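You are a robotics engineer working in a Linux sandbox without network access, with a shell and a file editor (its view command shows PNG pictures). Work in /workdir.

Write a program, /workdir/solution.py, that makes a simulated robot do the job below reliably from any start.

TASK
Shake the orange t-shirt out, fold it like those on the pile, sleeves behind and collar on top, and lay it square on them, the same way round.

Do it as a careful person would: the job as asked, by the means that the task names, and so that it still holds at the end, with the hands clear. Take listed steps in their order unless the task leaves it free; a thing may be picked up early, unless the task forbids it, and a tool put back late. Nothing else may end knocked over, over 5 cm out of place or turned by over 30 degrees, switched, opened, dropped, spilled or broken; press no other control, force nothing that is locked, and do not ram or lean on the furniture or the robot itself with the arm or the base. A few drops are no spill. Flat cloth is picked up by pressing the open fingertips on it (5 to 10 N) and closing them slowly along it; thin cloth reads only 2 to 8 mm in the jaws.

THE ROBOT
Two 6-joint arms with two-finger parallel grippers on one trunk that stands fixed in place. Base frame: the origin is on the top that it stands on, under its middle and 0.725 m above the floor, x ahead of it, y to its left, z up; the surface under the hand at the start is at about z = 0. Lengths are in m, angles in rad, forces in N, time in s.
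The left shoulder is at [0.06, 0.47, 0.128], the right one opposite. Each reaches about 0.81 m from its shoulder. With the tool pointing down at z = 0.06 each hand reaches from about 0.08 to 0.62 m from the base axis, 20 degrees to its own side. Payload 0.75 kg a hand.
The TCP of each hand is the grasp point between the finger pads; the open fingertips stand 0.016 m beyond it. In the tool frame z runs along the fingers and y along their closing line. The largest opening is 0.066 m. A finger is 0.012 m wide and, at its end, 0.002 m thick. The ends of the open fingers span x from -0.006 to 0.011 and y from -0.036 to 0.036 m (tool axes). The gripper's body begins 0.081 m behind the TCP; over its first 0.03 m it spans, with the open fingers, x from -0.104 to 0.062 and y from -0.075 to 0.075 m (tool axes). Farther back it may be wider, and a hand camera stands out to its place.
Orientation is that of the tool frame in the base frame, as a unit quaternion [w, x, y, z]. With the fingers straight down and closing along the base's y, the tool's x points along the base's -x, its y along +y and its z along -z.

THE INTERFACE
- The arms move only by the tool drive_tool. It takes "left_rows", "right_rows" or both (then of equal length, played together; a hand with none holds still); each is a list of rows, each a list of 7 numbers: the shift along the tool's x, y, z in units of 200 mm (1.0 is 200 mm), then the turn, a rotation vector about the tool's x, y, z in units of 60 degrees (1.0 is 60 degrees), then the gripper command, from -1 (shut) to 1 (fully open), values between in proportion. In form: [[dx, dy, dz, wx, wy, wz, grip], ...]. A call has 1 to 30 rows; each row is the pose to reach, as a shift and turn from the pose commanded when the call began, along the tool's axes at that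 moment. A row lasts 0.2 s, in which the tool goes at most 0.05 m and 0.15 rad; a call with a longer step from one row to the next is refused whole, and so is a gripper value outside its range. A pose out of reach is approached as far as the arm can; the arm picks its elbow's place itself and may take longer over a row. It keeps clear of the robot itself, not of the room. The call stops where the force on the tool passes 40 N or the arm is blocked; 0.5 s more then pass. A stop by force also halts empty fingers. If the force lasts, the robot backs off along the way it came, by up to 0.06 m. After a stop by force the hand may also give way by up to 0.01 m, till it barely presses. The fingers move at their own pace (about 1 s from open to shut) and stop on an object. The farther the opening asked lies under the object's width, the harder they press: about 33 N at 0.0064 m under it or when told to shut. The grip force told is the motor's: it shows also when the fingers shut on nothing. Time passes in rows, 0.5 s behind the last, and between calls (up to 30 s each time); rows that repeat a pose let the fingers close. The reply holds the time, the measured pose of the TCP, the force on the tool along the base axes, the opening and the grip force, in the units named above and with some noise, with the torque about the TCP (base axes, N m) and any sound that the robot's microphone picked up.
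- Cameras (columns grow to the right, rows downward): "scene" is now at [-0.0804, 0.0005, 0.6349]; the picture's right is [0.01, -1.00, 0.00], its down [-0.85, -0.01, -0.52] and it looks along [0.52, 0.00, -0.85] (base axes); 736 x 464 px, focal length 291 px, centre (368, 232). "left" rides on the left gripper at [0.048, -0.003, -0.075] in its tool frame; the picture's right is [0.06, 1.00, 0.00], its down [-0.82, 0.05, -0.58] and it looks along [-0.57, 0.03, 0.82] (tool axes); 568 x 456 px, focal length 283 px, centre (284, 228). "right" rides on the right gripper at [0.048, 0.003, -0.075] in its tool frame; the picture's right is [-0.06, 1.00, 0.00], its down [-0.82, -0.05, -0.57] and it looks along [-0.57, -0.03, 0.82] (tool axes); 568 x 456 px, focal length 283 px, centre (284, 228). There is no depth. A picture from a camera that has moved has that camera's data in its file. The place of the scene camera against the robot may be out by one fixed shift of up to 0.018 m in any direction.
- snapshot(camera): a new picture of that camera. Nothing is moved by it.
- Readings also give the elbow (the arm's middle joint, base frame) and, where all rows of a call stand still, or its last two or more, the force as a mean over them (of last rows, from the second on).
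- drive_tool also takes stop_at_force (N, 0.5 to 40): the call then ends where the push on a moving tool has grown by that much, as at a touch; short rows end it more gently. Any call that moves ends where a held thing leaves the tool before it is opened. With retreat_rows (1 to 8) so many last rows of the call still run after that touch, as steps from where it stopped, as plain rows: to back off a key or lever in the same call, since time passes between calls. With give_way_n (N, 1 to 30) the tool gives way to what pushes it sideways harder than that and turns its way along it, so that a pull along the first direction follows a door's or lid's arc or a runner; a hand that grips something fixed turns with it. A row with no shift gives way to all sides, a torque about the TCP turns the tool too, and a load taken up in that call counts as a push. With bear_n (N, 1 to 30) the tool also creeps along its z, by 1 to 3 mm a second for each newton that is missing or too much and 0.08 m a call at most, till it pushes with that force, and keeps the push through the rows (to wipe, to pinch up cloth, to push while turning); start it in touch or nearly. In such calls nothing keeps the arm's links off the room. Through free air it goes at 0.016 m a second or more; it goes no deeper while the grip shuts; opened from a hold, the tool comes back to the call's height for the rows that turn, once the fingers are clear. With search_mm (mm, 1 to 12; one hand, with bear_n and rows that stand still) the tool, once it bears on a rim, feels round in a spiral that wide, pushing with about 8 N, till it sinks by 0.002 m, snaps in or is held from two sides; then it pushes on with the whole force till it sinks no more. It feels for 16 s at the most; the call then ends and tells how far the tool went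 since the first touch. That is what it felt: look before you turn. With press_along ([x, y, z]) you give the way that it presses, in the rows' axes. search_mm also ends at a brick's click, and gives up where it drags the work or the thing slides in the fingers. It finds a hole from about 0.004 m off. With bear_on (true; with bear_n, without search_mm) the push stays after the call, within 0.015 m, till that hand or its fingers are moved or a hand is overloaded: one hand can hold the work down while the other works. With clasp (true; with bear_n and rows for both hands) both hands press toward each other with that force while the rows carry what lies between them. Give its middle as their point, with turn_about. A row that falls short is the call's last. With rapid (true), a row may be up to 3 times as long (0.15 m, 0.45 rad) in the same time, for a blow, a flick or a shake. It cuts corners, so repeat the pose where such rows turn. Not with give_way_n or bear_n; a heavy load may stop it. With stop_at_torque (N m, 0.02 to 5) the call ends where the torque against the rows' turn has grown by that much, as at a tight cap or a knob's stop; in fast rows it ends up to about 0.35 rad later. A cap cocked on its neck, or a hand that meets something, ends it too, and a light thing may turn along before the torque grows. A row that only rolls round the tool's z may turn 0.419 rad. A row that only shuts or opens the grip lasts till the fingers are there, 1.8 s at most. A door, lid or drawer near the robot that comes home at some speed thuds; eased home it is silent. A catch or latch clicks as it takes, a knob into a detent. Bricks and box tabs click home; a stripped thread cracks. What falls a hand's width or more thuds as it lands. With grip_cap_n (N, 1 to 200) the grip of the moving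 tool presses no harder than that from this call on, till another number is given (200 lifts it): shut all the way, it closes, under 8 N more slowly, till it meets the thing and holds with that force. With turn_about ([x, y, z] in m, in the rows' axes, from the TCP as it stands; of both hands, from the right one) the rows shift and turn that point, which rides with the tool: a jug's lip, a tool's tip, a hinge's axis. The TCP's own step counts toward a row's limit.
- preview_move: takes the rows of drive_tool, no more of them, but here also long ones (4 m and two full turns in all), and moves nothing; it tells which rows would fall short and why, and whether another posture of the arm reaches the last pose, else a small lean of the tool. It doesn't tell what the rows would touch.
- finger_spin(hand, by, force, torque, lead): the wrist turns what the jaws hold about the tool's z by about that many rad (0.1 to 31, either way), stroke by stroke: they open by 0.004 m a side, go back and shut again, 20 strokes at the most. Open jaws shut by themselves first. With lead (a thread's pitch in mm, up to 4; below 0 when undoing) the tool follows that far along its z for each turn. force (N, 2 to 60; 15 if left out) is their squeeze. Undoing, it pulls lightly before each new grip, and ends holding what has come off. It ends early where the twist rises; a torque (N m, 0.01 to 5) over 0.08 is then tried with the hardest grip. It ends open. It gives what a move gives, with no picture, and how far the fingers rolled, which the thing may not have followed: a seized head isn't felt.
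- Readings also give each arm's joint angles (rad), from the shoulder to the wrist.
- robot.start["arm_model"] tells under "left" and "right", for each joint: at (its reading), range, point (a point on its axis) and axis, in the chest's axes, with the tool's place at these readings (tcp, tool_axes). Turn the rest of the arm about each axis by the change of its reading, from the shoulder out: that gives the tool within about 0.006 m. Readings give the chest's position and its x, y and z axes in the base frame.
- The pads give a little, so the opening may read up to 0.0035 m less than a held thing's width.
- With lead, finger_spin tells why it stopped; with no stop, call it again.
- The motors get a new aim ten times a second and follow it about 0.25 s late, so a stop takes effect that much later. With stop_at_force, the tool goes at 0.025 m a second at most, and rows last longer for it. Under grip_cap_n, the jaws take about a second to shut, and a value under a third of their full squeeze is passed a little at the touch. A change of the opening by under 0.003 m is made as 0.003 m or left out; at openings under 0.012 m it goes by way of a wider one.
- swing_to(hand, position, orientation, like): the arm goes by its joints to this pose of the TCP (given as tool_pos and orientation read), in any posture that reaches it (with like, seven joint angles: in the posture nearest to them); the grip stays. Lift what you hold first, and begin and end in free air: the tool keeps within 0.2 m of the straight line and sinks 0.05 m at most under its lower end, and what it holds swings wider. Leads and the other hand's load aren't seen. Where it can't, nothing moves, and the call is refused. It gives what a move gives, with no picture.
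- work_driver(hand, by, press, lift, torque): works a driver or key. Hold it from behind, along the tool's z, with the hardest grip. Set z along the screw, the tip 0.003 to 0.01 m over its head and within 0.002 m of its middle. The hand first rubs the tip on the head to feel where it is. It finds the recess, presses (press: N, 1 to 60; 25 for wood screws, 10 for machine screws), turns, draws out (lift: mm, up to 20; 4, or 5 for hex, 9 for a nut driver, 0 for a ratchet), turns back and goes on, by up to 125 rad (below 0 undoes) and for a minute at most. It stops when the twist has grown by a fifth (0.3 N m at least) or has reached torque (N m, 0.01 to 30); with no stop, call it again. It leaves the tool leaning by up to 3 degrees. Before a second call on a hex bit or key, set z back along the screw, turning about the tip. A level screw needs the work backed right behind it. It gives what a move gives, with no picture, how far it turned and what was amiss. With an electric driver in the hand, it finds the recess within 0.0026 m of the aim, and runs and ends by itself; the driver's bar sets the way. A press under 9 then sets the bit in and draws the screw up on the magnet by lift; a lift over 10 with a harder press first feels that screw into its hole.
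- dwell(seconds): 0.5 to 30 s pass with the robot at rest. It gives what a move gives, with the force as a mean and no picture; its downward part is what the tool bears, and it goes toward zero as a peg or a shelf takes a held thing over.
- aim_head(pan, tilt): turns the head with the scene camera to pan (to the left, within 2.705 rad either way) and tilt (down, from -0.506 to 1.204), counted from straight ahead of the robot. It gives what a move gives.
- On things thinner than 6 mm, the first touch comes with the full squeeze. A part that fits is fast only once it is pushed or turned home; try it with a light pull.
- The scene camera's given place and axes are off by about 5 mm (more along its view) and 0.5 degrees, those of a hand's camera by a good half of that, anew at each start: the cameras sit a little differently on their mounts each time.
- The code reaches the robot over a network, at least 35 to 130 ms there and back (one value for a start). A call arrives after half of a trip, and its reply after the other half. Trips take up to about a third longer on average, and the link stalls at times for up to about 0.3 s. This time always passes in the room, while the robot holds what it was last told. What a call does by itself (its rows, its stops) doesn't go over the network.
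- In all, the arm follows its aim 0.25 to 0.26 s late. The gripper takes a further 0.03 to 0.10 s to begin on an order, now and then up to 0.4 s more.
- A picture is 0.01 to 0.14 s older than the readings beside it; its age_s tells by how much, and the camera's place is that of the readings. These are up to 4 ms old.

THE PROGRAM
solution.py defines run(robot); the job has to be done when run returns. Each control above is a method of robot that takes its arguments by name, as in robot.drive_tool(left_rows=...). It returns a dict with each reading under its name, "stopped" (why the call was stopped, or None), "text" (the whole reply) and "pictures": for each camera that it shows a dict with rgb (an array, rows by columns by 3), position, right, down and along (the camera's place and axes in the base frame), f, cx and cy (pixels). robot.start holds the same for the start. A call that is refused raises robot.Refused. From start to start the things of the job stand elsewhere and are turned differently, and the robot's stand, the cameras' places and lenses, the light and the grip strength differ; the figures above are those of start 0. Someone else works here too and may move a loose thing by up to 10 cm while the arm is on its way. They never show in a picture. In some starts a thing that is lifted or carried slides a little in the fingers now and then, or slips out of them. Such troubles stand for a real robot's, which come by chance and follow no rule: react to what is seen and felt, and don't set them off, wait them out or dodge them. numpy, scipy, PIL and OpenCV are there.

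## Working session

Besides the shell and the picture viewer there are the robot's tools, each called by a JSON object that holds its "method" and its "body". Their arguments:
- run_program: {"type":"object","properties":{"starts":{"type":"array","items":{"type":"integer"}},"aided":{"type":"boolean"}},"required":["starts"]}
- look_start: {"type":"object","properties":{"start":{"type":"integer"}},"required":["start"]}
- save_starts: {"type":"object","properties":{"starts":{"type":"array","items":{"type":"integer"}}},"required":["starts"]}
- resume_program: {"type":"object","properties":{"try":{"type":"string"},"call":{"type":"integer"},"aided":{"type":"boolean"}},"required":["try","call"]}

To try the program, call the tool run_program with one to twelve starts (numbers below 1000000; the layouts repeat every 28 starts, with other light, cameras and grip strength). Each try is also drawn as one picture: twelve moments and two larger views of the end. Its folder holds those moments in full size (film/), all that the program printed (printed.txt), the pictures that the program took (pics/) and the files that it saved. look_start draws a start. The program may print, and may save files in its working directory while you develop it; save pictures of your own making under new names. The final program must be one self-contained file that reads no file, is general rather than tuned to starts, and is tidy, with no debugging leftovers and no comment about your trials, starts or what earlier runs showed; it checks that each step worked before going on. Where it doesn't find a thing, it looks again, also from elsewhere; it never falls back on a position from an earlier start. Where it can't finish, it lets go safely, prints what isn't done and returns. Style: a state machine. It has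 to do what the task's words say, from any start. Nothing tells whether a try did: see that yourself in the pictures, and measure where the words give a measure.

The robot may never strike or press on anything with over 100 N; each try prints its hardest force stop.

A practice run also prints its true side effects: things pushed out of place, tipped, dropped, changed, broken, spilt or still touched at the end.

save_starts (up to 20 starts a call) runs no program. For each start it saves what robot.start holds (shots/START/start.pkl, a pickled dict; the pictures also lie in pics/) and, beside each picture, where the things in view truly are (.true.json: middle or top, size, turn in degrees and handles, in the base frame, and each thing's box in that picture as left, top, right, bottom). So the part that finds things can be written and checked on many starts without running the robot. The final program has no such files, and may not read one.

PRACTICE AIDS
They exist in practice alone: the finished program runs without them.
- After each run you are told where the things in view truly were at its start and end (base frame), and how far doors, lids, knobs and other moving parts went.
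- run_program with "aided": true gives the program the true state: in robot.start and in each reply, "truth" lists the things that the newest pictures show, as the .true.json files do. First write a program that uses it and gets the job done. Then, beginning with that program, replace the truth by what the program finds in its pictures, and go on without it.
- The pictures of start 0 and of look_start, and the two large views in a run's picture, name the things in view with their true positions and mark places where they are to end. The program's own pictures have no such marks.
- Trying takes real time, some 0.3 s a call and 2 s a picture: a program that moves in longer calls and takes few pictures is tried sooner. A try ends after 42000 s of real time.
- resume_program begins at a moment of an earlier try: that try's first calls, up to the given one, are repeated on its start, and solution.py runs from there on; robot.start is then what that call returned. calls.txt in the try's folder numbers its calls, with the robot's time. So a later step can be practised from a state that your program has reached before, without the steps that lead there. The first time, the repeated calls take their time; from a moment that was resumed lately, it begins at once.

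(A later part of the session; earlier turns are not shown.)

```bash
cd /workdir; cat dev/head.py dev/job.py
```

```text
"""Shakes a t-shirt out, folds it and lays it on a pile of folded ones.

Hanging the shirt from one hand after the other finds its tips. From them the hands work their way to two
holds on the line of the first side fold, at the hem and at the shoulder. Laying the shirt there and back
from these holds folds both sides and sleeves under. The strip is then pinched at its middle, so that it
hangs folded in half, and is drawn over the pile. Lengths are in m, angles in rad.
"""


# ---------------------------------------------------------------- the job

R = math.radians
SHOULDER_HOLD = 0.087   # the holds for the side fold lie this far from the shirt's middle
HEM_HOLD = 0.071
SLEEVE_SPAN = 0.445     # spans between the fingertips that leave the cloth just taut
DIAGONAL_SPAN = 0.384
HELD_LENGTH = 0.362
LAY_LINE = R(70)        # bearing of the line between the hands when the collar is laid out
STRIP = Frame(np.array([0.234, -0.004]), R(62))     # where the shirt is folded to a strip; s runs toward the hem
STRIP_WIDTH = 0.162     # less than the pile's, for the side folds open a little when they are let go and when they hang
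STRIP_INSET = 0.041     # the holds at the strip's middle lie this far inside its edges
STRIP_HEIGHTS = (0.004, 0.012)  # heights between which the cloth's outline lies
PACKET_HEIGHTS = (0.046, 0.066)
NECK_PARALLAX = 0.004           # on the pile the collar stands a little higher and so seems to lie farther right
ALIKE = (0.0, -math.pi)         # the twist that has both hands face the same way, so that they fit close together
PINCH_LEANS = (0.68, -0.03)     # how far the left and the right hand then lean toward the other
DRAPE_LEANS = (0.75, -0.05)
DRAPE_BOW = -0.2                # the lean of both along the pile as they lay the fold down
PARKED = {h: pose_for(h, [0.2, SIDE[h] * 0.4, 0.24]) for h in HANDS}
HEAD_AIMS = ((0.1, 1.08), (-0.4, 0.95), (0.7, 0.95))
BOTH_PLIES = 0.0031     # the jaws read this much or more on the front and the back of the shirt together
WITH_FLAP = 0.0048      # and this much with a side that is folded under them
FULL_HANG = 0.58        # from this height the shirt hangs clear of the table by any hold
MOST_REPEATS = 2
MOST_TROUBLES = 12
NEAT = 0.019            # a shirt with no greater flaw than this is let go at once
TOLERANCE = 0.025
FUSSY_TIME = 600        # so long a doubtful fold is reason enough to begin anew
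PATIENCE = 900          # and so long any real trouble is


def far_tip(points, way, radius):
    """A spot just inside the cloth's farthest corner along a way."""
    if not len(points):
        raise Trouble('the shirt is not in view')
    tip = points[np.argmax(points @ way)]
    return points[np.linalg.norm(points - tip, axis=1) < radius].mean(0)


def pinch_pose(hand, xy, heading=None):
    return pose_for(hand, at(xy, TIP + 0.009), heading, level=True)


def abreast(frame, span, s, z, inward, lean=0.0):
    """Both hands side by side across a frame, their jaws closing along it."""
    return stretched(frame.xy(0, s), frame.yaw + math.pi / 2, span, z, inward, lean * direction(frame.yaw), ALIKE)


def corrected(poses, errors):
    return {h: q.moved(-at(errors[h], 0.0)) for h, q in poses.items()}


def find_shoulder(shape):
    """The shirt's frame by its near shoulder and cuff, or by its collar if that lies flat too; None if neither does."""
    sleeve = shape.match([SHOULDER_LINE, CUFF_LINE], LAY_LINE + R(142), R(27), near=(0.15, 0.05), within=0.08)
    collar = shape.match([NECK_LINE, SHOULDER_LINE], sleeve.frame.yaw, R(8), near=sleeve.frame.xy(0.051, -0.023), within=0.025)
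    log('YOKE', sleeve.quality, collar.quality, math.degrees(sleeve.frame.yaw), sleeve.frame.local(collar.frame.origin))  #dev
    if collar.quality > 0.94 and abs(collar.frame.yaw - sleeve.frame.yaw) < R(9):
        return collar.frame
    return sleeve.frame if sleeve.quality > 0.87 and sleeve.frame.yaw < LAY_LINE + R(168) else None


def neck_offset(shape, frame, s):
    """How far to the right of a frame's middle line the neck lies, at the end that is near s."""
    neck = shape.match([NECK_LINE], frame.yaw + math.pi, R(15), near=frame.xy(0, s), within=0.05)
    return frame.local(neck.frame.origin)[0]


def expect(holds, otherwise):
    if not holds:
        raise Trouble(otherwise)


class Job:
    """The state machine: each state does one step, checks it and returns the next state."""

    def __init__(self, robot):
        self.robot = robot
        self.arms = Arms(robot)
        self.mounts = {h: mount_error(robot.start['pictures'][h], self.arms.measured(h)) for h in HANDS}
        self.camera_shift = None
        self.pile = None
        self.hangs = []             # the hands and heights that the shirt is still to hang from
        self.turn_heights = None    # of the hem and the shoulder where the side fold turns back
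        self.strip = None
        self.strip_neat = False
        self.strip_view = None
        self.pile_errors = None     # how far each hand truly stands from its reading when it is over the pile
        self.span = None            # between the holds on the strip
        self.aim = None             # the frame that the shirt is drawn along on the pile
        self.repeats = 0
        self.troubles = 0

    def step(self, state):
        """Runs one state and gives the next."""
        log('STATE', state.__name__)  #dev
        try:
            following = state()
        except (Trouble, self.robot.Refused) as trouble:
            print(f'{state.__name__}: {trouble}')
            log('TROUBLE', trouble); self.peek('trouble')  #dev
            self.troubles += 1
            if state == self.give_up:
                self.arms.set_jaws(0.04, *HANDS)
                return None
            following = self.recover if self.within(PATIENCE) else self.give_up
        self.repeats = self.repeats + 1 if following == state else 0
        return following

    def within(self, seconds):
        return self.arms.reading['clock'] - self.robot.start['clock'] < seconds and self.troubles < MOST_TROUBLES

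    def begin_from(self, hand, *heights):
        """Begins to sort the shirt out from this hand's hold; the hands take turns to hang it from these heights."""
        expect(self.within(PATIENCE), 'there is no time to begin anew')
        self.hangs = list(zip((hand, OTHER[hand], hand), heights))
        return self.find_tips

    def again(self, state, why):
        """The same step once more, with the holds as they are."""
        expect(self.repeats < MOST_REPEATS, why)
        print(f'{state.__name__}: {why}; once more')
        log('AGAIN', why)  #dev
        return state

    # ---- looking

    def look(self):
        picture = self.robot.snapshot(camera='scene')['pictures']['scene']
        if self.camera_shift is None:
            self.camera_shift = camera_error(picture)
            log('CAM', self.camera_shift)  #dev
        return View(dict(picture, position=picture['position'] + self.camera_shift))

    def aim_head(self, pan, tilt):
        self.robot.aim_head(pan=pan, tilt=tilt)

    def search(self, find, what):
        """Looks for a thing; where it does not show, again with the hands out of the way and to either side."""
        found = find(self.look())
        if found is None:
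            self.arms.move(speed=0.4, **PARKED)
            for aim in HEAD_AIMS:
                if found is None:
                    self.aim_head(*aim)
                    found = find(self.look())
            self.aim_head(*HEAD_AIMS[0])
        expect(found is not None, f'{what} is not to be seen within reach')
        return found

    def pile_gap(self, xy):
        beyond = abs(self.pile.frame.local(xy)) - (self.pile.width / 2, self.pile.length / 2)
        return np.linalg.norm(np.maximum(beyond, 0), axis=-1)

    def find_middle(self, view):
        """A spot well inside the cloth and near its middle, off the pile if there is one."""
        shape = shirt_shape(view, [0.04])
        points = shape.points[shape.depth(shape.points) > 0.025]
        points = points[(abs(np.linalg.norm(points, axis=1) - 0.35) < 0.25) & (self.pile.frame.local(points)[:, 0] < 0.07)]
        if not len(points):
            return None
        on_pile = self.pile_gap(points) < 0.04
        return points[np.argmin(np.linalg.norm(points - shape.points.mean(0), axis=1) + on_pile)]

    def measure_packet(self, view):
        """The shirt on the pile: its offset, its worst flaws of place and of shape, and how well its collar's end fills a box."""
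        pile = self.pile
        shape = shirt_shape(view, PACKET_HEIGHTS)
        expect(len(shape.points), 'the shirt is not in view')
        expect(view.shows_print(pile.frame, (-0.04, 0.08), 0.065), 'the front is not on top')
        astray = self.pile_gap(cell_to_xy(*np.nonzero(view.pile_mask()))) > 0.025
        expect(np.sum(astray) * MAP_STEP ** 2 < 0.001, 'the pile has been moved')
        box = np.percentile(pile.frame.local(shape.points), [0.1, 99.9], axis=0)
        (left, near), (right, far) = box - np.outer((-0.5, 0.5), (pile.width, pile.length + 0.012))
        middle, neck = (left + right) / 2, neck_offset(shape, pile.frame, -pile.length / 2) - NECK_PARALLAX
        misplaced, misshapen = np.abs([left, right, near, far, 0.8 * neck]).max(), max(abs(right - left), abs(neck - middle))
        fill = np.sum(pile.frame.local(shape.points)[:, 1] < 0) * MAP_STEP ** 2 / (-box[0, 1] * (box[1, 0] - box[0, 0]))
        log('PACKET', np.array([left, right, near, far]), 'neck', neck, 'flaws', misplaced, misshapen, 'fill', fill, np.sum(astray))  #dev
        return Packet(np.array([(2 * middle + neck) / 3, near]), misplaced, misshapen, fill)

    # ---- handling

    def sight(self, poses, shape, colour):
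        """Brings hands to these poses; gives each one's error by what its own camera shows of an outline."""
        self.arms.move(speed=0.2, **through(poses, poses))
        errors = {}
        for hand in poses:
            picture, pose = self.robot.snapshot(camera=hand)['pictures'][hand], self.arms.measured(hand)
            picture = dict(picture, position=picture['position'] + pose.rotation().apply(self.mounts[hand]))
            errors[hand] = hand_error(picture, pose.tips(), shape, colour)
        return errors

    def approach(self, poses, opening):
        """Takes the empty hands up from the table and on to these poses."""
        arms = self.arms
        arms.move(speed=0.45, opening=dict.fromkeys(poses, opening),
                  **{h: [arms.raised(h, 0.07 * (arms.pose[h].p[2] < 0.09)), q] for h, q in poses.items()})

    def grab(self, hand, xy):
        """Takes hold of cloth that lies heaped or in many layers."""
        arms = self.arms
        height = 0.058 if self.pile_gap(xy) > 0.02 else PILE_HEIGHT + 0.026
        arms.move(speed=0.55, opening={hand: 0.042}, **{**PARKED, hand: pose_for(hand, at(xy, height + 0.072))})
        arms.move(**{hand: pose_for(hand, at(xy, height))})
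        arms.set_jaws(0.0, hand)

    def take(self, poses, opening=0.04, shape=None):
        """Pinches the cloth up at these poses, exactly if its shape is given, and makes sure that each hand holds it."""
        arms = self.arms
        expect(all(self.pile_gap(q.p) > 0.022 for q in poses.values()), 'the spot to pinch is too near the pile')
        self.approach({h: q.moved(0.06 * UP) for h, q in poses.items()}, opening)
        if shape:
            above = {h: q.moved(at(-0.01 * direction(q.heading), 0.035)) for h, q in poses.items()}
            poses = corrected(poses, self.sight(above, shape, ORANGE))
        arms.move(speed=0.2, **poses)
        arms.pinch(list(poses), 6.0)
        for hand, pose in poses.items():
            log('PINCH', hand, pose.p, arms.measured(hand).p, arms.width(hand))  #dev
            inward = 0.006 * direction(pose.heading) if shape else 0.01 * unit(arms.pose[OTHER[hand]].p - pose.p)
            for _ in range(2):
                if not arms.holds(hand) or (shape and arms.width(hand) < BOTH_PLIES):
                    pose = pose.moved(at(inward, 0.0))
                    arms.move(speed=0.2, opening={hand: opening + 0.008}, **{hand: [pose.moved(0.02 * UP)] * 5 + [pose]})
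                    arms.pinch([hand], 8.0)
                    log('PINCH again', hand, pose.p, arms.measured(hand).p, arms.width(hand))  #dev
        self.expect_hold(*poses)

    def expect_hold(self, *hands):
        for hand in hands:
            expect(self.arms.holds(hand), f'the {hand} hand holds nothing')

    def let_go(self, *hands, opening=0.04, shift=(0.0, 0.0), to=PARKED):
        arms = self.arms
        arms.move(speed=0.4, opening=dict.fromkeys(hands, opening), jaws_first=True,
                  **{h: [arms.raised(h, 0.012, shift), arms.raised(h, 0.1 * (arms.pose[h].p[2] < 0.2), shift), to[h]]
                     for h in hands})

    def shake_out(self, poses, times):
        """Lifts the shirt to these poses and shakes it."""
        rise = 0.11 * min(self.arms.pose[h].p[2] < 0.2 for h in poses)
        self.arms.move(speed=0.4, **through({h: self.arms.raised(h, rise) for h in poses}, poses))
        self.arms.shake(list(poses), -0.1 * UP, times)
        self.expect_hold(*poses)

    def over_pile(self, s, z, lean=0.0):
        return corrected(abreast(self.aim, self.span, s, z, DRAPE_LEANS, lean), self.pile_errors)

    # ---- states

    def survey(self):
        self.aim_head(*HEAD_AIMS[0])
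        self.pile = self.search(find_pile, 'the pile')
        log('PILE', self.pile.frame.origin, math.degrees(self.pile.frame.yaw))  #dev
        return self.pick_up

    def pick_up(self):
        """Takes the shirt by its middle, however it lies."""
        middle = self.search(self.find_middle, 'the shirt')
        hand = 'left' if middle[1] > 0.4 * middle[0] - 0.2 else 'right'
        self.grab(hand, middle)
        if not self.arms.holds(hand):
            self.take({hand: pinch_pose(hand, middle)})
        return self.begin_from(hand, 0.42, FULL_HANG)

    def find_tips(self):
        """Lets the shirt hang, lays it out in a line and takes its far end with the free hand."""
        arms = self.arms
        hand, height = self.hangs.pop(0)
        free, side = OTHER[hand], SIDE[hand]
        low = {h: arms.pose[h].p[2] < 0.15 for h in HANDS}
        aside = (0.0, -0.08 * side * (abs(arms.pose[free].p[1]) < 0.35))
        arms.move(speed=0.45, opening={free: 0.04}, jaws_first=True,
                  **{hand: [arms.raised(hand, 0.12 * low[hand]), pose_for(hand, [0.21, -side * 0.04, height])],
                     free: [arms.raised(free, 0.1 * low[free], aside), PARKED[free]]})
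        arms.shake([hand], -0.12 * UP, 2)
        length = self.look().hanging_length(arms.measured(hand).p)
        log('LENGTH', length)  #dev
        if length == 0:
            arms.set_jaws(0.04, hand)
        self.expect_hold(hand)
        end = [0.21, side * 0.27, np.clip(length - 0.22, 0.06, height - 0.245)]
        arms.move(speed=0.3, **{hand: [pose_for(hand, [0.21, -side * 0.06, min(height, length + 0.03)]),
< truncated lines 293-296 >
...ips if self.hangs else self.spread

    def spread(self):
        """Shakes the shirt out between its two tips and lays it down to see what they are."""
        self.arms.move(speed=0.4, **stretched([0.3, 0.085], R(90), 0.44, 0.39, 0.6))
        self.arms.shake(HANDS, -0.12 * UP, 2)
        self.peek('hang2')  #dev
        self.expect_hold(*HANDS)
        self.arms.move(speed=0.3, **through(stretched([0.42, 0.125], R(95), 0.434, 0.327, 0.6),
                                            stretched([0.16, 0.085], R(91), 0.41, 0.115, 0.4),
                                            stretched([0.145, 0.085], R(89), 0.42, 0.025, 0.3)))
        self.expect_hold(*HANDS)
        shape = shirt_shape(self.look())
        out, across = (shape.points - (0.145, 0.085)).T
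        left, right = (np.max(out[abs(across - k) < 0.02], initial=0.0) for k in (0.105, -0.105))
        hem = shape.match([HEM_LINE], R(185), R(20), near=(0.36, 0.11), within=0.1)
        log('SPREAD', left, right, hem.quality)  #dev
        if min(left, right) > 0.235 or hem.quality > 0.85:
            return self.lay_by_sleeves
        return self.take_sleeve if left > right else self.change_hands

    def take_sleeve(self):
        """The right hand has a sleeve and the left the hem: the left changes to the other sleeve."""
        self.let_go('left', opening=0.035)
        cuff = far_tip(self.look().cloth_points(), direction(R(28)), 0.045)
        self.take({'left': pinch_pose('left', cuff, R(-75))})
        return self.lay_by_sleeves

    def change_hands(self):
        """The left hand has the sleeve: it lays it down for the right one."""
        self.arms.move(speed=0.3, **through(stretched([0.2, 0.06], R(90), 0.42, 0.28, 0.4),
                                            stretched([0.22, -0.09], R(90), 0.42, 0.2, 0.2),
                                            stretched([0.22, -0.09], R(90), 0.42, 0.025, 0.1)))
        self.let_go(*HANDS, opening=0.035)
        self.take({'right': pinch_pose('right', far_tip(self.look().cloth_points(), [0, 1], 0.03))})
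        return self.begin_from('right', FULL_HANG)

    def lay_by_sleeves(self):
        """Shakes the shirt out by its sleeves and draws it toward the robot, so that the hem lies flat."""
        span = min(SLEEVE_SPAN, self.arms.span() + 0.04)

        def line(out, z, inward):
            return stretched((0.41, 0.17) + out * direction(R(10)), R(100), span, z, inward)

        self.shake_out(line(-0.05, 0.41, 0.6), 2)
        self.arms.move(speed=0.3, **through(line(0.02, 0.325, 0.5), line(-0.09, 0.285, 0.4), line(-0.26, 0.165, 0.1)))
        self.expect_hold(*HANDS)
        self.peek('hemheld')  #dev
        return self.take_hem

    def take_hem(self):
        """The left hand changes from its sleeve to the hem, on the line of the first side fold."""
        self.arms.move(speed=0.45, opening={'left': 0.04}, jaws_first=True, left=pose_for('left', [0.14, 0.32, 0.28]))
        shape = shirt_shape(self.look())
        corner, quality = shape.match([CORNER_LINE], R(200), R(22), near=(0.31, 0.25), within=0.09)
        log('HEM', quality, math.degrees(corner.yaw), corner.xy(CORNER_LINE[1]))  #dev
        expect(quality > 0.8 and abs(corner.yaw - R(200)) < R(22), 'no corner of the hem lies flat')
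        way = direction(corner.yaw)
        spot = shape.edge(corner.xy(HEM_HOLD, -0.35), -way) + 0.028 * way
        self.take({'left': pinch_pose('left', spot, corner.yaw - 2 * math.pi)}, shape=shape)
        return self.lay_by_diagonal

    def lay_by_diagonal(self):
        """Shakes the shirt out by the hem and the far sleeve and draws it away, so that the collar lies flat."""
        span, twist = min(DIAGONAL_SPAN, self.arms.span()), (R(-45), R(75 + 45 * self.repeats))
        ground = Frame(np.zeros(2), LAY_LINE)

        def line(out, z, inward):
            return stretched(ground.xy(out, 0.09), LAY_LINE, span, z, inward, twist=twist)

        self.shake_out(stretched(ground.xy(0.24, 0.15), LAY_LINE, 0.61 * span, 0.42, (0.3, 0.7), twist=twist, rise=0.71 * span), 3)
        self.shake_out(line(0.24, 0.44, 0.45), 2)
        self.peek('hangA')  #dev
        self.arms.move(speed=0.3, **line(0.085, 0.365, 0.45))
        self.arms.move(speed=0.24, **through(line(0.085, 0.325, 0.4), line(0.17, 0.275, 0.35),
                                             line(0.28, 0.19, 0.3), line(0.4, 0.09, 0.2)))
        self.expect_hold(*HANDS)
        if not find_shoulder(shirt_shape(self.look())) and not self.repeats:
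            return self.again(self.lay_by_diagonal, 'the shoulder does not lie flat')
        return self.take_shoulder

    def take_shoulder(self):
        """The right hand changes from its sleeve to the shoulder, on the line of the first side fold."""
        self.let_go('right', to={'right': pose_for('right', [0.22, -0.28, 0.2], R(45))})
        view = self.look()
        shape = shirt_shape(view)
        yoke = find_shoulder(shape)
        expect(yoke, 'no shoulder lies flat')
        log('SHOULDER', 1.0, math.degrees(yoke.yaw), yoke.origin)  #dev
        if not view.shows_print(yoke, (-0.21, -0.06), 0.004):
            print('take_shoulder: the back is on top; the shirt is taken by its other sleeve')
            log('AGAIN back up')  #dev
            self.take({'right': pinch_pose('right', yoke.xy(0.205, -0.152))})
            return self.begin_from('right', FULL_HANG)
        way = direction(yoke.yaw)
        spot = shape.edge(yoke.xy(SHOULDER_HOLD, -0.12), way) - 0.027 * way
        self.take({'right': pinch_pose('right', spot, yoke.yaw - math.pi - R(3))}, shape=shape)
        self.turn_heights = np.full(2, STRIP_WIDTH + 0.015)
        return self.fold_sides

    def fold_sides(self):
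        """Held along one fold line, the shirt is laid there and back, which puts both sides and sleeves under it."""
        back = -STRIP.axes()[0]
        turn, rise = self.turn_heights.mean(), self.turn_heights[0] - self.turn_heights[1]

        def line(near, z, inward=(0.3, -0.2), lean=0.0, rise=0.0):
            leans = -lean * np.outer((0.35, 0.25), back)
            return stretched(STRIP.origin + near * back, STRIP.yaw, HELD_LENGTH, z, inward, leans, rise=rise)

        self.shake_out(stretched(STRIP.origin + 0.045, STRIP.yaw, HELD_LENGTH, 0.44, 0.45), 3)
        self.arms.move(speed=0.3, **line(0.075, 0.365, (0.4, 0.0)))
        self.arms.move(speed=0.2, **through(line(0.075, 0.335, (0.4, 0.0)), line(0.02, 0.3),
                                            line(-0.06, turn + 0.05, rise=0.6 * rise), line(-0.135, turn, rise=rise)))
        self.arms.move(speed=0.2, **through(line(-0.07, turn - 0.03, lean=0.4), line(-0.02, 0.087, (0.1, 0.05), 0.9),
                                            line(0.027, 0.04, (0.1, 0.3), 1.0), line(0.082, 0.019, (0.1, 0.3), 1.0)))
        self.expect_hold(*HANDS)
        view = self.look()
        widths = shirt_shape(view, STRIP_HEIGHTS).band(Frame(STRIP.xy(0, 0.02), STRIP.yaw), 0.09).widths
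        excess = np.polyval(np.polyfit(np.linspace(-0.07, 0.11, len(widths)), widths, 1), (0.15, -0.15)) - STRIP_WIDTH
        creases = max(view.creases(STRIP, *part, 0.012) for part in (((-0.02, 0.08), (-0.17, 0.0)), ((0.0, 0.1), (-0.2, -0.12))))
        log('HELD', widths, excess, 1e4 * creases, self.turn_heights)  #dev
        if self.repeats < MOST_REPEATS and (creases > 2.5e-4 or any(abs(excess) > (0.012, 0.008))):
            self.turn_heights -= np.clip(0.7 * excess, -0.012, 0.012)
            return self.again(self.fold_sides, 'the sides are not folded evenly')
        expect((creases < 4e-4 and all(abs(excess) < 0.02)) or not self.within(PATIENCE), 'the sides do not fold evenly')
        self.let_go(*HANDS, opening=0.024, shift=0.018 * back)
        return self.check_strip

    def check_strip(self):
        """With the hands clear, judges the side folds."""
        view = self.strip_view = self.look()
        shape = shirt_shape(view, STRIP_HEIGHTS)
        strip = self.strip = shape.band(STRIP, 0.15)
        neck = neck_offset(shape, strip.frame, -strip.length / 2)
        creases = view.creases(strip.frame, (-0.08, 0.08), (-0.17, 0.18), 0.012)
        log('STRIP', strip.frame.origin, math.degrees(strip.frame.yaw), *strip[1:], 'neck', neck, 'creases', 1e4 * creases)  #dev
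        expect(0.405 < strip.length < 0.45 and strip.ragged < 0.025 and min(strip.widths) > 0.14, 'the sides are not folded in')
        self.strip_neat = np.percentile(strip.widths, 75) < 0.182 and strip.ragged < 0.012 and abs(neck) < 0.017 and creases < 3.5e-4
        self.span = np.clip(np.median(strip.widths) - 2 * STRIP_INSET, 0.08, 0.11)
        return self.gauge

    def gauge(self):
        """Sees where the pile stands now, and sights its far edge from where the hands are to lay the shirt's fold."""
        def pile_and_shape(view):
            pile = find_pile(view)
            return pile and (pile, Silhouette(view.pile_mask(), PILE_HEIGHT))

        self.pile, shape = pile_and_shape(self.strip_view) or self.search(pile_and_shape, 'the pile')
        self.aim = Frame(self.pile.frame.xy(-0.002, -0.003), self.pile.frame.yaw)
        self.approach(abreast(self.aim, 0.1, 0.03, 0.15, DRAPE_LEANS), 0.056)
        self.pile_errors = self.sight(abreast(self.aim, 0.1, 0.1, 0.085, DRAPE_LEANS, DRAPE_BOW), shape, TEAL)
        log('GAUGE', *(1e3 * self.aim.axes() @ e for e in self.pile_errors.values()))  #dev
        self.arms.move(speed=0.4, **abreast(self.aim, 0.1, 0.03, 0.15, DRAPE_LEANS))
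        return self.take_strip

    def take_strip(self):
        """Pinches the strip square across its middle, through both of the sides that lie under it."""
        spot = Frame(self.strip.frame.xy(0, 0.003), self.strip.frame.yaw)
        self.approach(abreast(spot, 0.1, 0.0, 0.13, PINCH_LEANS), 0.056)
        printed = Silhouette(self.strip_view.cloth_mask([0.01]), 0.01)
        errors = self.sight(abreast(spot, 0.1, 0.0, 0.09, PINCH_LEANS), printed, ORANGE)
        log('ERRORS', *(1e3 * spot.axes() @ e for e in errors.values()))  #dev

        def holds(z):
            return corrected(abreast(spot, self.span, 0.0, z, PINCH_LEANS), errors)

        self.take(holds(0.012), 0.056)
        for _ in range(2):
            missed = [h for h in HANDS if self.arms.width(h) < WITH_FLAP]
            if missed:
                log('THIN', missed)  #dev
                self.arms.move(speed=0.2, opening=dict.fromkeys(HANDS, 0.056), jaws_first=True, **holds(0.04))
                spot = Frame(spot.xy(-0.006 * sum(SIDE[h] for h in missed), 0), spot.yaw)
                self.span += 0.012 * len(missed)
                self.take(holds(0.012), 0.056)
        log('HOLDS', *(1e3 * spot.local(self.arms.measured(h).tips()[:2] + errors[h]) for h in HANDS))  #dev
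        self.span += 0.01
        self.arms.move(speed=0.24, **holds(0.29))
        self.expect_hold(*HANDS)
        self.peek('hangP')  #dev
        expect(self.strip_neat or not self.within(FUSSY_TIME), 'the sides are not folded neatly')
        return self.drape

    def drape(self):
        """Draws the two hanging halves over the pile, from its near end to its far one, the collar's half on top."""
        arms, pile = self.arms, self.pile
        across = at(self.aim.axes()[0], 0.0)
        arms.move(speed=0.2, **self.over_pile(-0.145, 0.29))
        for s, z, part in ((-0.135, 0.252, 0.0), (-0.065, 0.185, 0.25), (0.02, 0.112, 0.65), (0.088, 0.058, 1.0)):
            arms.follow(0.16, across, **self.over_pile(s, z, part * DRAPE_BOW))
            log('AT', *(np.append(self.aim.local(arms.measured(h).tips()[:2] + self.pile_errors[h]), arms.measured(h).tips()[2]) for h in HANDS), self.span)  #dev
            if z > 0.25 and not self.repeats: self.peek('ready')  #dev
        self.expect_hold(*HANDS)
        packet = self.measure_packet(self.look())
        if packet.misplaced > NEAT > packet.misshapen and not self.repeats:
            arms.move(speed=0.2, **through(self.over_pile(0.05, 0.115, 0.7 * DRAPE_BOW),
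                                           self.over_pile(-0.02, 0.2, 0.3 * DRAPE_BOW), self.over_pile(-0.1, 0.275)))
            self.aim = Frame(self.aim.xy(np.clip(packet.offset * (-0.8, -0.5), -0.015, 0.015)), self.aim.yaw)
            return self.again(self.drape, 'the shirt does not lie square on the pile')
        if V.get('reject', 0) > 0: V['reject'] -= 1; raise Trouble('forced')  #dev
        flaw, fill = (NEAT + 0.001, 0.875) if self.within(FUSSY_TIME) else (TOLERANCE - 0.001, 0.84)
        neat = max(packet.misplaced, packet.misshapen) < flaw and packet.fill > fill
        expect(neat or not self.within(PATIENCE), 'the shirt does not lie neatly on the pile')
        self.let_go(*HANDS, opening=0.03, shift=0.025 * direction(pile.frame.yaw))
        return self.inspect

    def inspect(self):
        """With the hands clear, compares the shirt with the pile under it."""
        view = self.look()
        packet = self.measure_packet(view)
        creases = view.creases(self.pile.frame, (-0.085, 0.085), (-0.06, 0.1), 0.062)
        if V.get('back', 0) > 0: V['back'] -= 1; creases = 1  #dev
        if max(packet.misplaced, packet.misshapen) < TOLERANCE - 0.002 * self.within(FUSSY_TIME) and packet.fill > 0.84 and creases < 5e-4:
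            print('The shirt is shaken out, folded and laid on the pile.')
            return None
        expect(self.within(PATIENCE), 'the shirt does not lie smooth and square on the pile')
        print('inspect: the shirt does not lie smooth and square on the pile; it is taken off again')
        log('AGAIN take back')  #dev
        self.grab('left', self.pile.frame.xy(-0.05, 0.07))
        return self.recover

    def recover(self):
        """Goes on from whatever hold is left, or picks the shirt up anew."""
        if self.pile is None:
            return self.survey
        holding = [h for h in HANDS if self.arms.holds(h)][:1]
        self.let_go(*(h for h in HANDS if h not in holding))
        return self.begin_from(holding[0], FULL_HANG, FULL_HANG, FULL_HANG) if holding else self.pick_up

    def give_up(self):
        """Lays down what is still held and takes the hands away."""
        print('Not done: the shirt does not lie neatly folded on the pile.')
        for hand in HANDS:
            if self.arms.holds(hand) and not self.arms.holds(OTHER[hand]):
                self.arms.move(speed=0.3, **{OTHER[hand]: PARKED[OTHER[hand]],
                                             hand: [self.arms.raised(hand, 0.1), pose_for(hand, [0.22, SIDE[hand] * 0.05, 0.3]),
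                                                    pose_for(hand, [0.22, SIDE[hand] * 0.12, 0.06])]})
            self.let_go(hand)
        return None

    def peek(self, tag): log('TAG', tag); self.robot.snapshot(camera='scene')  #dev


def run(robot):
    robot = dev_start(robot)  #dev
    job = Job(robot)
    robot.arms = job.arms  #dev
    state = job.survey
    while state:
        state = job.step(state)
```

```bash
cd /workdir; cat dev/lib.py; sed -n 283,292p dev/job.py
```

```text
import math
from collections import namedtuple

import cv2
import numpy as np
from scipy.ndimage import binary_fill_holes, map_coordinates
from scipy.optimize import least_squares
from scipy.spatial.transform import Rotation

HANDS = ('left', 'right')
OTHER = {'left': 'right', 'right': 'left'}
SIDE = {'left': 1.0, 'right': -1.0}
SHOULDER = {'left': np.array([0.06, 0.47, 0.128]), 'right': np.array([0.06, -0.47, 0.128])}
WRIST_TO_TCP = 0.2
WRIST_REACH = 0.58
TIP = 0.016
FULL_OPENING = 0.066
PRESS_CREEP = 0.0025    # a soft arm stretches by this much when it presses down
DOWN = Rotation.from_matrix(np.diag([-1.0, 1.0, -1.0]))
UP = np.array([0.0, 0.0, 1.0])


class Trouble(Exception):
    """A step did not work; the state machine lets go and looks again."""


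def unit(v):
    return np.asarray(v, float) / max(np.linalg.norm(v), 1e-9)


def direction(angle):
    return np.array([math.cos(angle), math.sin(angle)])


def bearing(v):
    return math.atan2(v[1], v[0])


def wrap(angle, period=2 * math.pi):
    return (angle + period / 2) % period - period / 2


def at(xy, z):
    return np.array([xy[0], xy[1], z], float)


# ---------------------------------------------------------------- arms

class Pose(namedtuple('Pose', 'p heading lean')):
    """TCP place, heading of the hand (across its closing line) and lean of the fingers."""

    def rotation(self):
        return (Rotation.from_rotvec([self.lean[1], -self.lean[0], 0.0])
                * Rotation.from_euler('z', self.heading) * DOWN)

    def wrist(self):
        return self.p - WRIST_TO_TCP * self.rotation().apply(UP)

    def tips(self):
        return self.p + TIP * self.rotation().apply(UP)

    def moved(self, shift):
        return Pose(self.p + shift, self.heading, self.lean)

    def blend(self, other, t):
        return Pose(*(a + t * (b - a) for a, b in zip(self, other)))

    @staticmethod
    def of(p, rotation, near):
        z = rotation.apply(UP)
        lean = unit(z[:2]) * math.acos(np.clip(-z[2], -1, 1))
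        twist = Rotation.from_rotvec([lean[1], -lean[0], 0.0]).inv() * rotation * DOWN.inv()
        return Pose(np.array(p, float), near + wrap(twist.as_rotvec()[2] - near), lean)


def outward(hand, p):
    return bearing(np.asarray(p)[:2] - SHOULDER[hand][:2])


def nearest_heading(hand, p, line):
    """The heading along a line that asks the least turn of the wrist."""
    return outward(hand, p) + wrap(line - outward(hand, p), math.pi)


def pose_for(hand, p, heading=None, level=False, least=0.0, lean=(0.0, 0.0)):
    """The most upright pose that reaches p; with level, both fingertips are equally high."""
    p = np.asarray(p, float)
    radial = outward(hand, p)
    heading = radial if heading is None else heading
    way = direction(nearest_heading(hand, p, heading) if level else radial)
    leans = lean + np.arange(least, 1.6, 0.02)[:, None] * way
    angles = np.linalg.norm(leans, axis=1, keepdims=True)
    wrists = p - WRIST_TO_TCP * np.hstack([leans * np.sinc(angles / math.pi), -np.cos(angles)])
    spans = np.linalg.norm(wrists - SHOULDER[hand], axis=1)
    return Pose(p, heading, leans[np.argmax(spans <= max(WRIST_REACH, spans.min()))])


def tips_at(hand, point, heading, lean):
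    """The pose that puts the fingertips at a point."""
    pose = pose_for(hand, point + TIP * UP, heading, lean=lean)
    return pose_for(hand, point - TIP * pose.rotation().apply(UP), heading, lean=lean)


def stretched(middle, line, span, z, inward=0.3, lean=(0.0, 0.0), twist=(0.0, 0.0), rise=0.0):
    """Both hands facing each other on a line; its bearing and its rise run from the right hand to the left."""
    way = direction(line)
    headings = np.add((line - math.pi, line), twist)
    return {h: tips_at(h, at(middle, z) + SIDE[h] / 2 * at(span * way, rise), heading, tilt - SIDE[h] * bow * way)
            for h, heading, bow, tilt in zip(HANDS, headings, np.broadcast_to(inward, 2), np.broadcast_to(lean, (2, 2)))}


def through(*steps):
    return {h: [step[h] for step in steps] for h in steps[0]}


# Balls (x, y, z, radius) in the tool frame that together enclose a hand.
HAND_BALLS = np.array([(0, 0, -0.005, 0.02), (0, 0, -0.045, 0.035), (0, 0.043, -0.1, 0.034), (0, -0.043, -0.1, 0.034),
                       (-0.078, 0, -0.12, 0.034), (0.045, 0, -0.08, 0.02), (0, 0, -0.15, 0.04), (0, 0, -0.2, 0.04)])
LINK = 0.303
POST_RADIUS = 0.025


def hull(hand, pose):
    """The centres and radii of balls that enclose a hand and its forearm."""
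    reach = pose.wrist() - SHOULDER[hand]
    rise = unit(np.cross(np.cross(reach, UP), reach)) * math.sqrt(max(LINK ** 2 - reach @ reach / 4, 0.0))
    forearm = np.linspace(SHOULDER[hand] + reach / 2 + rise, pose.wrist(), 6)
    centres = np.vstack([pose.p + pose.rotation().apply(HAND_BALLS[:, :3]), forearm])
    return centres, np.append(HAND_BALLS[:, 3], np.full(len(forearm), 0.04))


def clearance(poses):
    """The least gap between the two arms, and between either and the camera's post."""
    (a, ra), (b, rb) = (hull(h, poses[h]) for h in HANDS)
    between = np.linalg.norm(a[:, None] - b, axis=2) - ra[:, None] - rb
    post = np.linalg.norm(np.vstack([a, b])[:, :2], axis=1) - np.append(ra, rb) - POST_RADIUS
    return min(between.min(), post.min())


def grip_value(opening):
    return float(np.clip(2 * opening / FULL_OPENING - 1, -1, 1))


class Arms:
    """Moves the hands through absolute poses by keeping track of the commanded ones."""

    def __init__(self, robot):
        self.robot = robot
        self.reading = dict(robot.start)
        self.pose = {h: self.measured(h) for h in HANDS}
        self.opening = {h: FULL_OPENING if self.width(h) > 0.03 else 0.0 for h in HANDS}

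    def measured(self, hand):
        w, x, y, z = self.reading[hand + '_orientation']
        p = self.reading[hand + '_tool_pos']
        return Pose.of(p, Rotation.from_quat([x, y, z, w]), outward(hand, p))

    def width(self, hand):
        return self.reading[hand + '_width']

    def holds(self, hand):
        return self.opening[hand] == 0 and 0.001 <= self.width(hand) < 0.03

    def span(self):
        """The distance between the fingertips of the two hands."""
        return np.linalg.norm(self.pose['left'].tips() - self.pose['right'].tips())

    def raised(self, hand, by, shift=(0.0, 0.0)):
        pose = self.pose[hand]
        return pose_for(hand, pose.p + at(shift, by), pose.heading, lean=pose.lean)

    def call(self, rows, **options):
        """One drive_tool call; rows maps a hand to its (pose, opening) list."""
        arguments = {}
        for hand, path in rows.items():
            origin, back = self.pose[hand].p, self.pose[hand].rotation().inv()
            arguments[hand + '_rows'] = [
                [*map(float, back.apply(q.p - origin) / 0.2),
                 *map(float, (back * q.rotation()).as_rotvec() / (math.pi / 3)), grip_value(opening)]
                for q, opening in path]
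        reply = self.robot.drive_tool(**arguments, **options)
        self.reading.update(reply)
        for hand, path in rows.items():
            self.pose[hand], self.opening[hand] = path[-1]
            now = self.measured(hand)
            if reply['stopped']:
                self.pose[hand] = now
            elif 'bear_n' in options:
                self.pose[hand] = Pose(now.p - 0.004 * UP, *self.pose[hand][1:])
            elif np.linalg.norm(now.p - self.pose[hand].p) > 0.025:
                self.pose[hand] = now
        return reply['stopped']

    def move(self, speed=0.24, opening=None, jaws_first=False, **routes):
        """Takes each named hand through its poses; both pass their n-th pose together."""
        routes = {h: list(r) if isinstance(r, list) else [r] for h, r in routes.items()}
        count = max(map(len, routes.values()))
        routes = {h: r + r[-1:] * (count - len(r)) for h, r in routes.items()}
        opening = {h: (opening or {}).get(h, self.opening[h]) for h in routes}
        step = 0.2 * speed
        turn = min(0.42, max(0.14, 3.3 * step))
        rapid = step > 0.049
        if not rapid:
            turn = 0.14
        rows, last = {h: [(self.pose[h], opening[h])] * jaws_first for h in routes}, dict(self.pose)
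        for k in range(count):
            n = max(max(np.linalg.norm(r[k].p - last[h].p) / step,
                        (abs(r[k].heading - last[h].heading) + np.linalg.norm(r[k].lean - last[h].lean)) / turn)
                    for h, r in routes.items())
            n = max(1, math.ceil(n))
            for h, r in routes.items():
                rows[h] += [(last[h].blend(r[k], (i + 1) / n), opening[h]) for i in range(n)]
                last[h] = r[k]
        total = len(next(iter(rows.values())))
        gaps = [clearance({**self.pose, **{h: r[i][0] for h, r in rows.items()}}) for i in range(total)]
        if min(gaps) < min(0.004, clearance(self.pose) - 0.002):
            log('GAPS', np.array(gaps))  #dev
            raise Trouble('no room for the hand')
        for i in range(0, total, 30):
            stop = self.call({h: r[i:i + 30] for h, r in rows.items()}, **({'rapid': True} if rapid else {}))
            if stop:
                raise Trouble(stop)

    def follow(self, speed, slack, **poses):
        """Moves on to these poses, aiming beyond them by what the soft joints trail, except along slack."""
        lags = {h: self.pose[h].p - self.measured(h).p for h in poses}
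        common = np.mean(list(lags.values()), axis=0)
        self.move(speed, **{h: q.moved(0.85 * (lags[h] - (lags[h] - common) @ slack * slack)) for h, q in poses.items()})

    def set_jaws(self, opening, *hands):
        for _ in range(3):
            if not self.call({h: [(self.pose[h], opening)] for h in hands}):
                break

    def shake(self, hands, stroke, times):
        rows = {}
        for h in hands:
            rest = self.pose[h]
            rows[h] = [(q, 0.0) for q in [rest.moved(stroke), rest] * times + [rest]]
        stop = self.call(rows, rapid=True)
        if stop:
            raise Trouble(stop)

    def pinch(self, hands, force=6.0):
        """Presses the open fingertips on the cloth under them and closes them slowly."""
        opening = self.opening[hands[0]]
        down = unit(sum(self.pose[h].rotation().inv().apply(-UP) for h in hands)).tolist()
        openings = [opening] * 4 + list(np.linspace(opening, 0, 5))
        aims = {}
        for hand in hands:
            pose = self.pose[hand]
            lag = (pose.p - self.measured(hand).p)[:2]
            aims[hand] = pose.moved(at(lag - PRESS_CREEP * direction(outward(hand, pose.p)), 0.0))
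        if self.call({h: [(aims[h], k) for k in openings] for h in hands}, bear_n=force, press_along=down):
            self.set_jaws(0.0, *hands)


# ---------------------------------------------------------------- pictures

MAP_STEP = 0.002
MAP_X = (-0.25, 0.8)
MAP_Y = (-0.6, 0.6)
PILE_HEIGHT = 0.042


def project(picture, points):
    d = np.asarray(points, float) - picture['position']
    depth = np.maximum(d @ picture['along'], 1e-6)
    return np.stack([picture['cx'] - 0.5 + picture['f'] * (d @ picture['right']) / depth,
                     picture['cy'] - 0.5 + picture['f'] * (d @ picture['down']) / depth], -1)


def sample(image, picture, points):
    uv = np.clip(project(picture, points), -1e4, 1e4).astype(np.float32)
    return cv2.remap(image, uv[..., 0], uv[..., 1], cv2.INTER_LINEAR)


def map_points(z):
    xs, ys = np.arange(*MAP_X, MAP_STEP), np.arange(*MAP_Y, MAP_STEP)
    return np.stack(np.broadcast_arrays(xs[:, None], ys[None, :], z), -1)


def cell_to_xy(rows, columns):
    return np.stack([MAP_X[0] + MAP_STEP * np.asarray(rows), MAP_Y[0] + MAP_STEP * np.asarray(columns)], -1)


class View:
    """A picture with its colours balanced on the table top."""

    def __init__(self, picture):
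        self.picture = picture
        rgb = picture['rgb'].astype(np.float32)
        near = sample(rgb, picture, map_points(0.0)[150:330:4, 170:430:4]).reshape(-1, 3)
        grey = near[(near.max(1) < 1.45 * near.min(1))]
        grey = grey[grey.sum(1) > np.median(grey.sum(1))] if len(grey) > 20 else np.full((1, 3), 140.0)
        self.rgb = rgb / np.median(grey, 0).astype(np.float32)
        r, g, b = cv2.split(cv2.GaussianBlur(self.rgb, (0, 0), 0.6))
        self.orange = (r - g) / (r + g + b + 0.12)
        self.teal = (g - r) / (r + g + b + 0.12)
        self.yellow = (g - b) / (r + g + b + 0.12)
        self.shade = np.log(r + 0.01)

    def patch(self, image, frame, across, along, z):
        """One of this view's images on a level rectangle of a frame."""
        ts = np.stack(np.meshgrid(np.arange(*across, MAP_STEP), np.arange(*along, MAP_STEP)), -1)
        return sample(image, self.picture, np.dstack([frame.xy(ts), np.full(ts.shape[:2], z)]))

    def shows_print(self, frame, along, z):
        """Whether the print of the shirt's front shows near the middle line of a frame."""
        yellow, orange = (self.patch(image, frame, (-0.05, 0.05), along, z) for image in (self.yellow, self.orange))
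        return np.sum((yellow > 0.15) & (orange < 0.15) & (orange > -0.03)) * MAP_STEP ** 2 > 1.5e-4

    def creases(self, frame, across, along, z):
        """The area of the sharp dark lines in the cloth on a rectangle."""
        shade, orange = (self.patch(image, frame, across, along, z) for image in (self.shade, self.orange))
        cloth = cv2.erode((orange > 0.8 * np.median(orange)).astype(np.uint8), np.ones((7, 7), np.uint8))
        shade = np.where(cloth, shade, np.median(shade))
        dark = cv2.GaussianBlur(shade, (0, 0), 6) - cv2.GaussianBlur(shade, (0, 0), 1.2) > 0.12
        return np.sum(dark * cloth) * MAP_STEP ** 2

    def cloth_mask(self, heights):
        """The cells of the map that look orange at each of these heights."""
        mask = np.all([sample(self.orange, self.picture, map_points(z)) > 0.11 for z in heights], axis=0)
        mask = cv2.morphologyEx(mask.astype(np.uint8), cv2.MORPH_OPEN, np.ones((2, 2), np.uint8))
        _, labels, stats, _ = cv2.connectedComponentsWithStats(mask)
        keep = stats[:, cv2.CC_STAT_AREA] > 120
        keep[0] = False
        return keep[labels].astype(np.uint8)

    def pile_mask(self):
        """The cells of the map that show the top shirt of the pile."""
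        mask = (sample(self.teal, self.picture, map_points(0.9 * PILE_HEIGHT)) > 0.09).astype(np.uint8)
        return cv2.morphologyEx(mask, cv2.MORPH_OPEN, np.ones((5, 5), np.uint8))

    def cloth_points(self, z=0.004):
        return cell_to_xy(*np.nonzero(self.cloth_mask([z])))

    def hanging_length(self, p):
        """How far the cloth hangs below the point p; 0 if nothing hangs there."""
        zs = np.arange(min(p[2] - 0.06, 0.42), -0.02, -0.005)
        across = np.arange(-0.08, 0.08, 0.004)
        sheet = np.stack(np.broadcast_arrays(p[0], p[1] + across[None, :], zs[:, None]), -1)
        filled = (sample(self.orange, self.picture, sheet) > 0.11).any(1)
        if not filled[:8].any():
            return 0.0
        gaps = np.nonzero(~filled & (np.arange(len(zs)) > np.argmax(filled)))[0]
        return p[2] - (zs[gaps[0]] if len(gaps) else 0.0)
        self.expect_hold(hand)
        end = [0.21, side * 0.27, np.clip(length - 0.22, 0.06, height - 0.245)]
        arms.move(speed=0.3, **{hand: [pose_for(hand, [0.21, -side * 0.06, min(height, length + 0.03)]),
                                       pose_for(hand, end, lean=(0.0, -0.35 * side * (end[2] < 0.2)))]})
        self.expect_hold(hand)
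        self.take({free: pinch_pose(free, far_tip(self.look().cloth_points(), [0, -side], 0.03))})
        return self.find_tips if self.hangs else self.spread

    def spread(self):
        """Shakes the shirt out between its two tips and lays it down to see what they are."""
```

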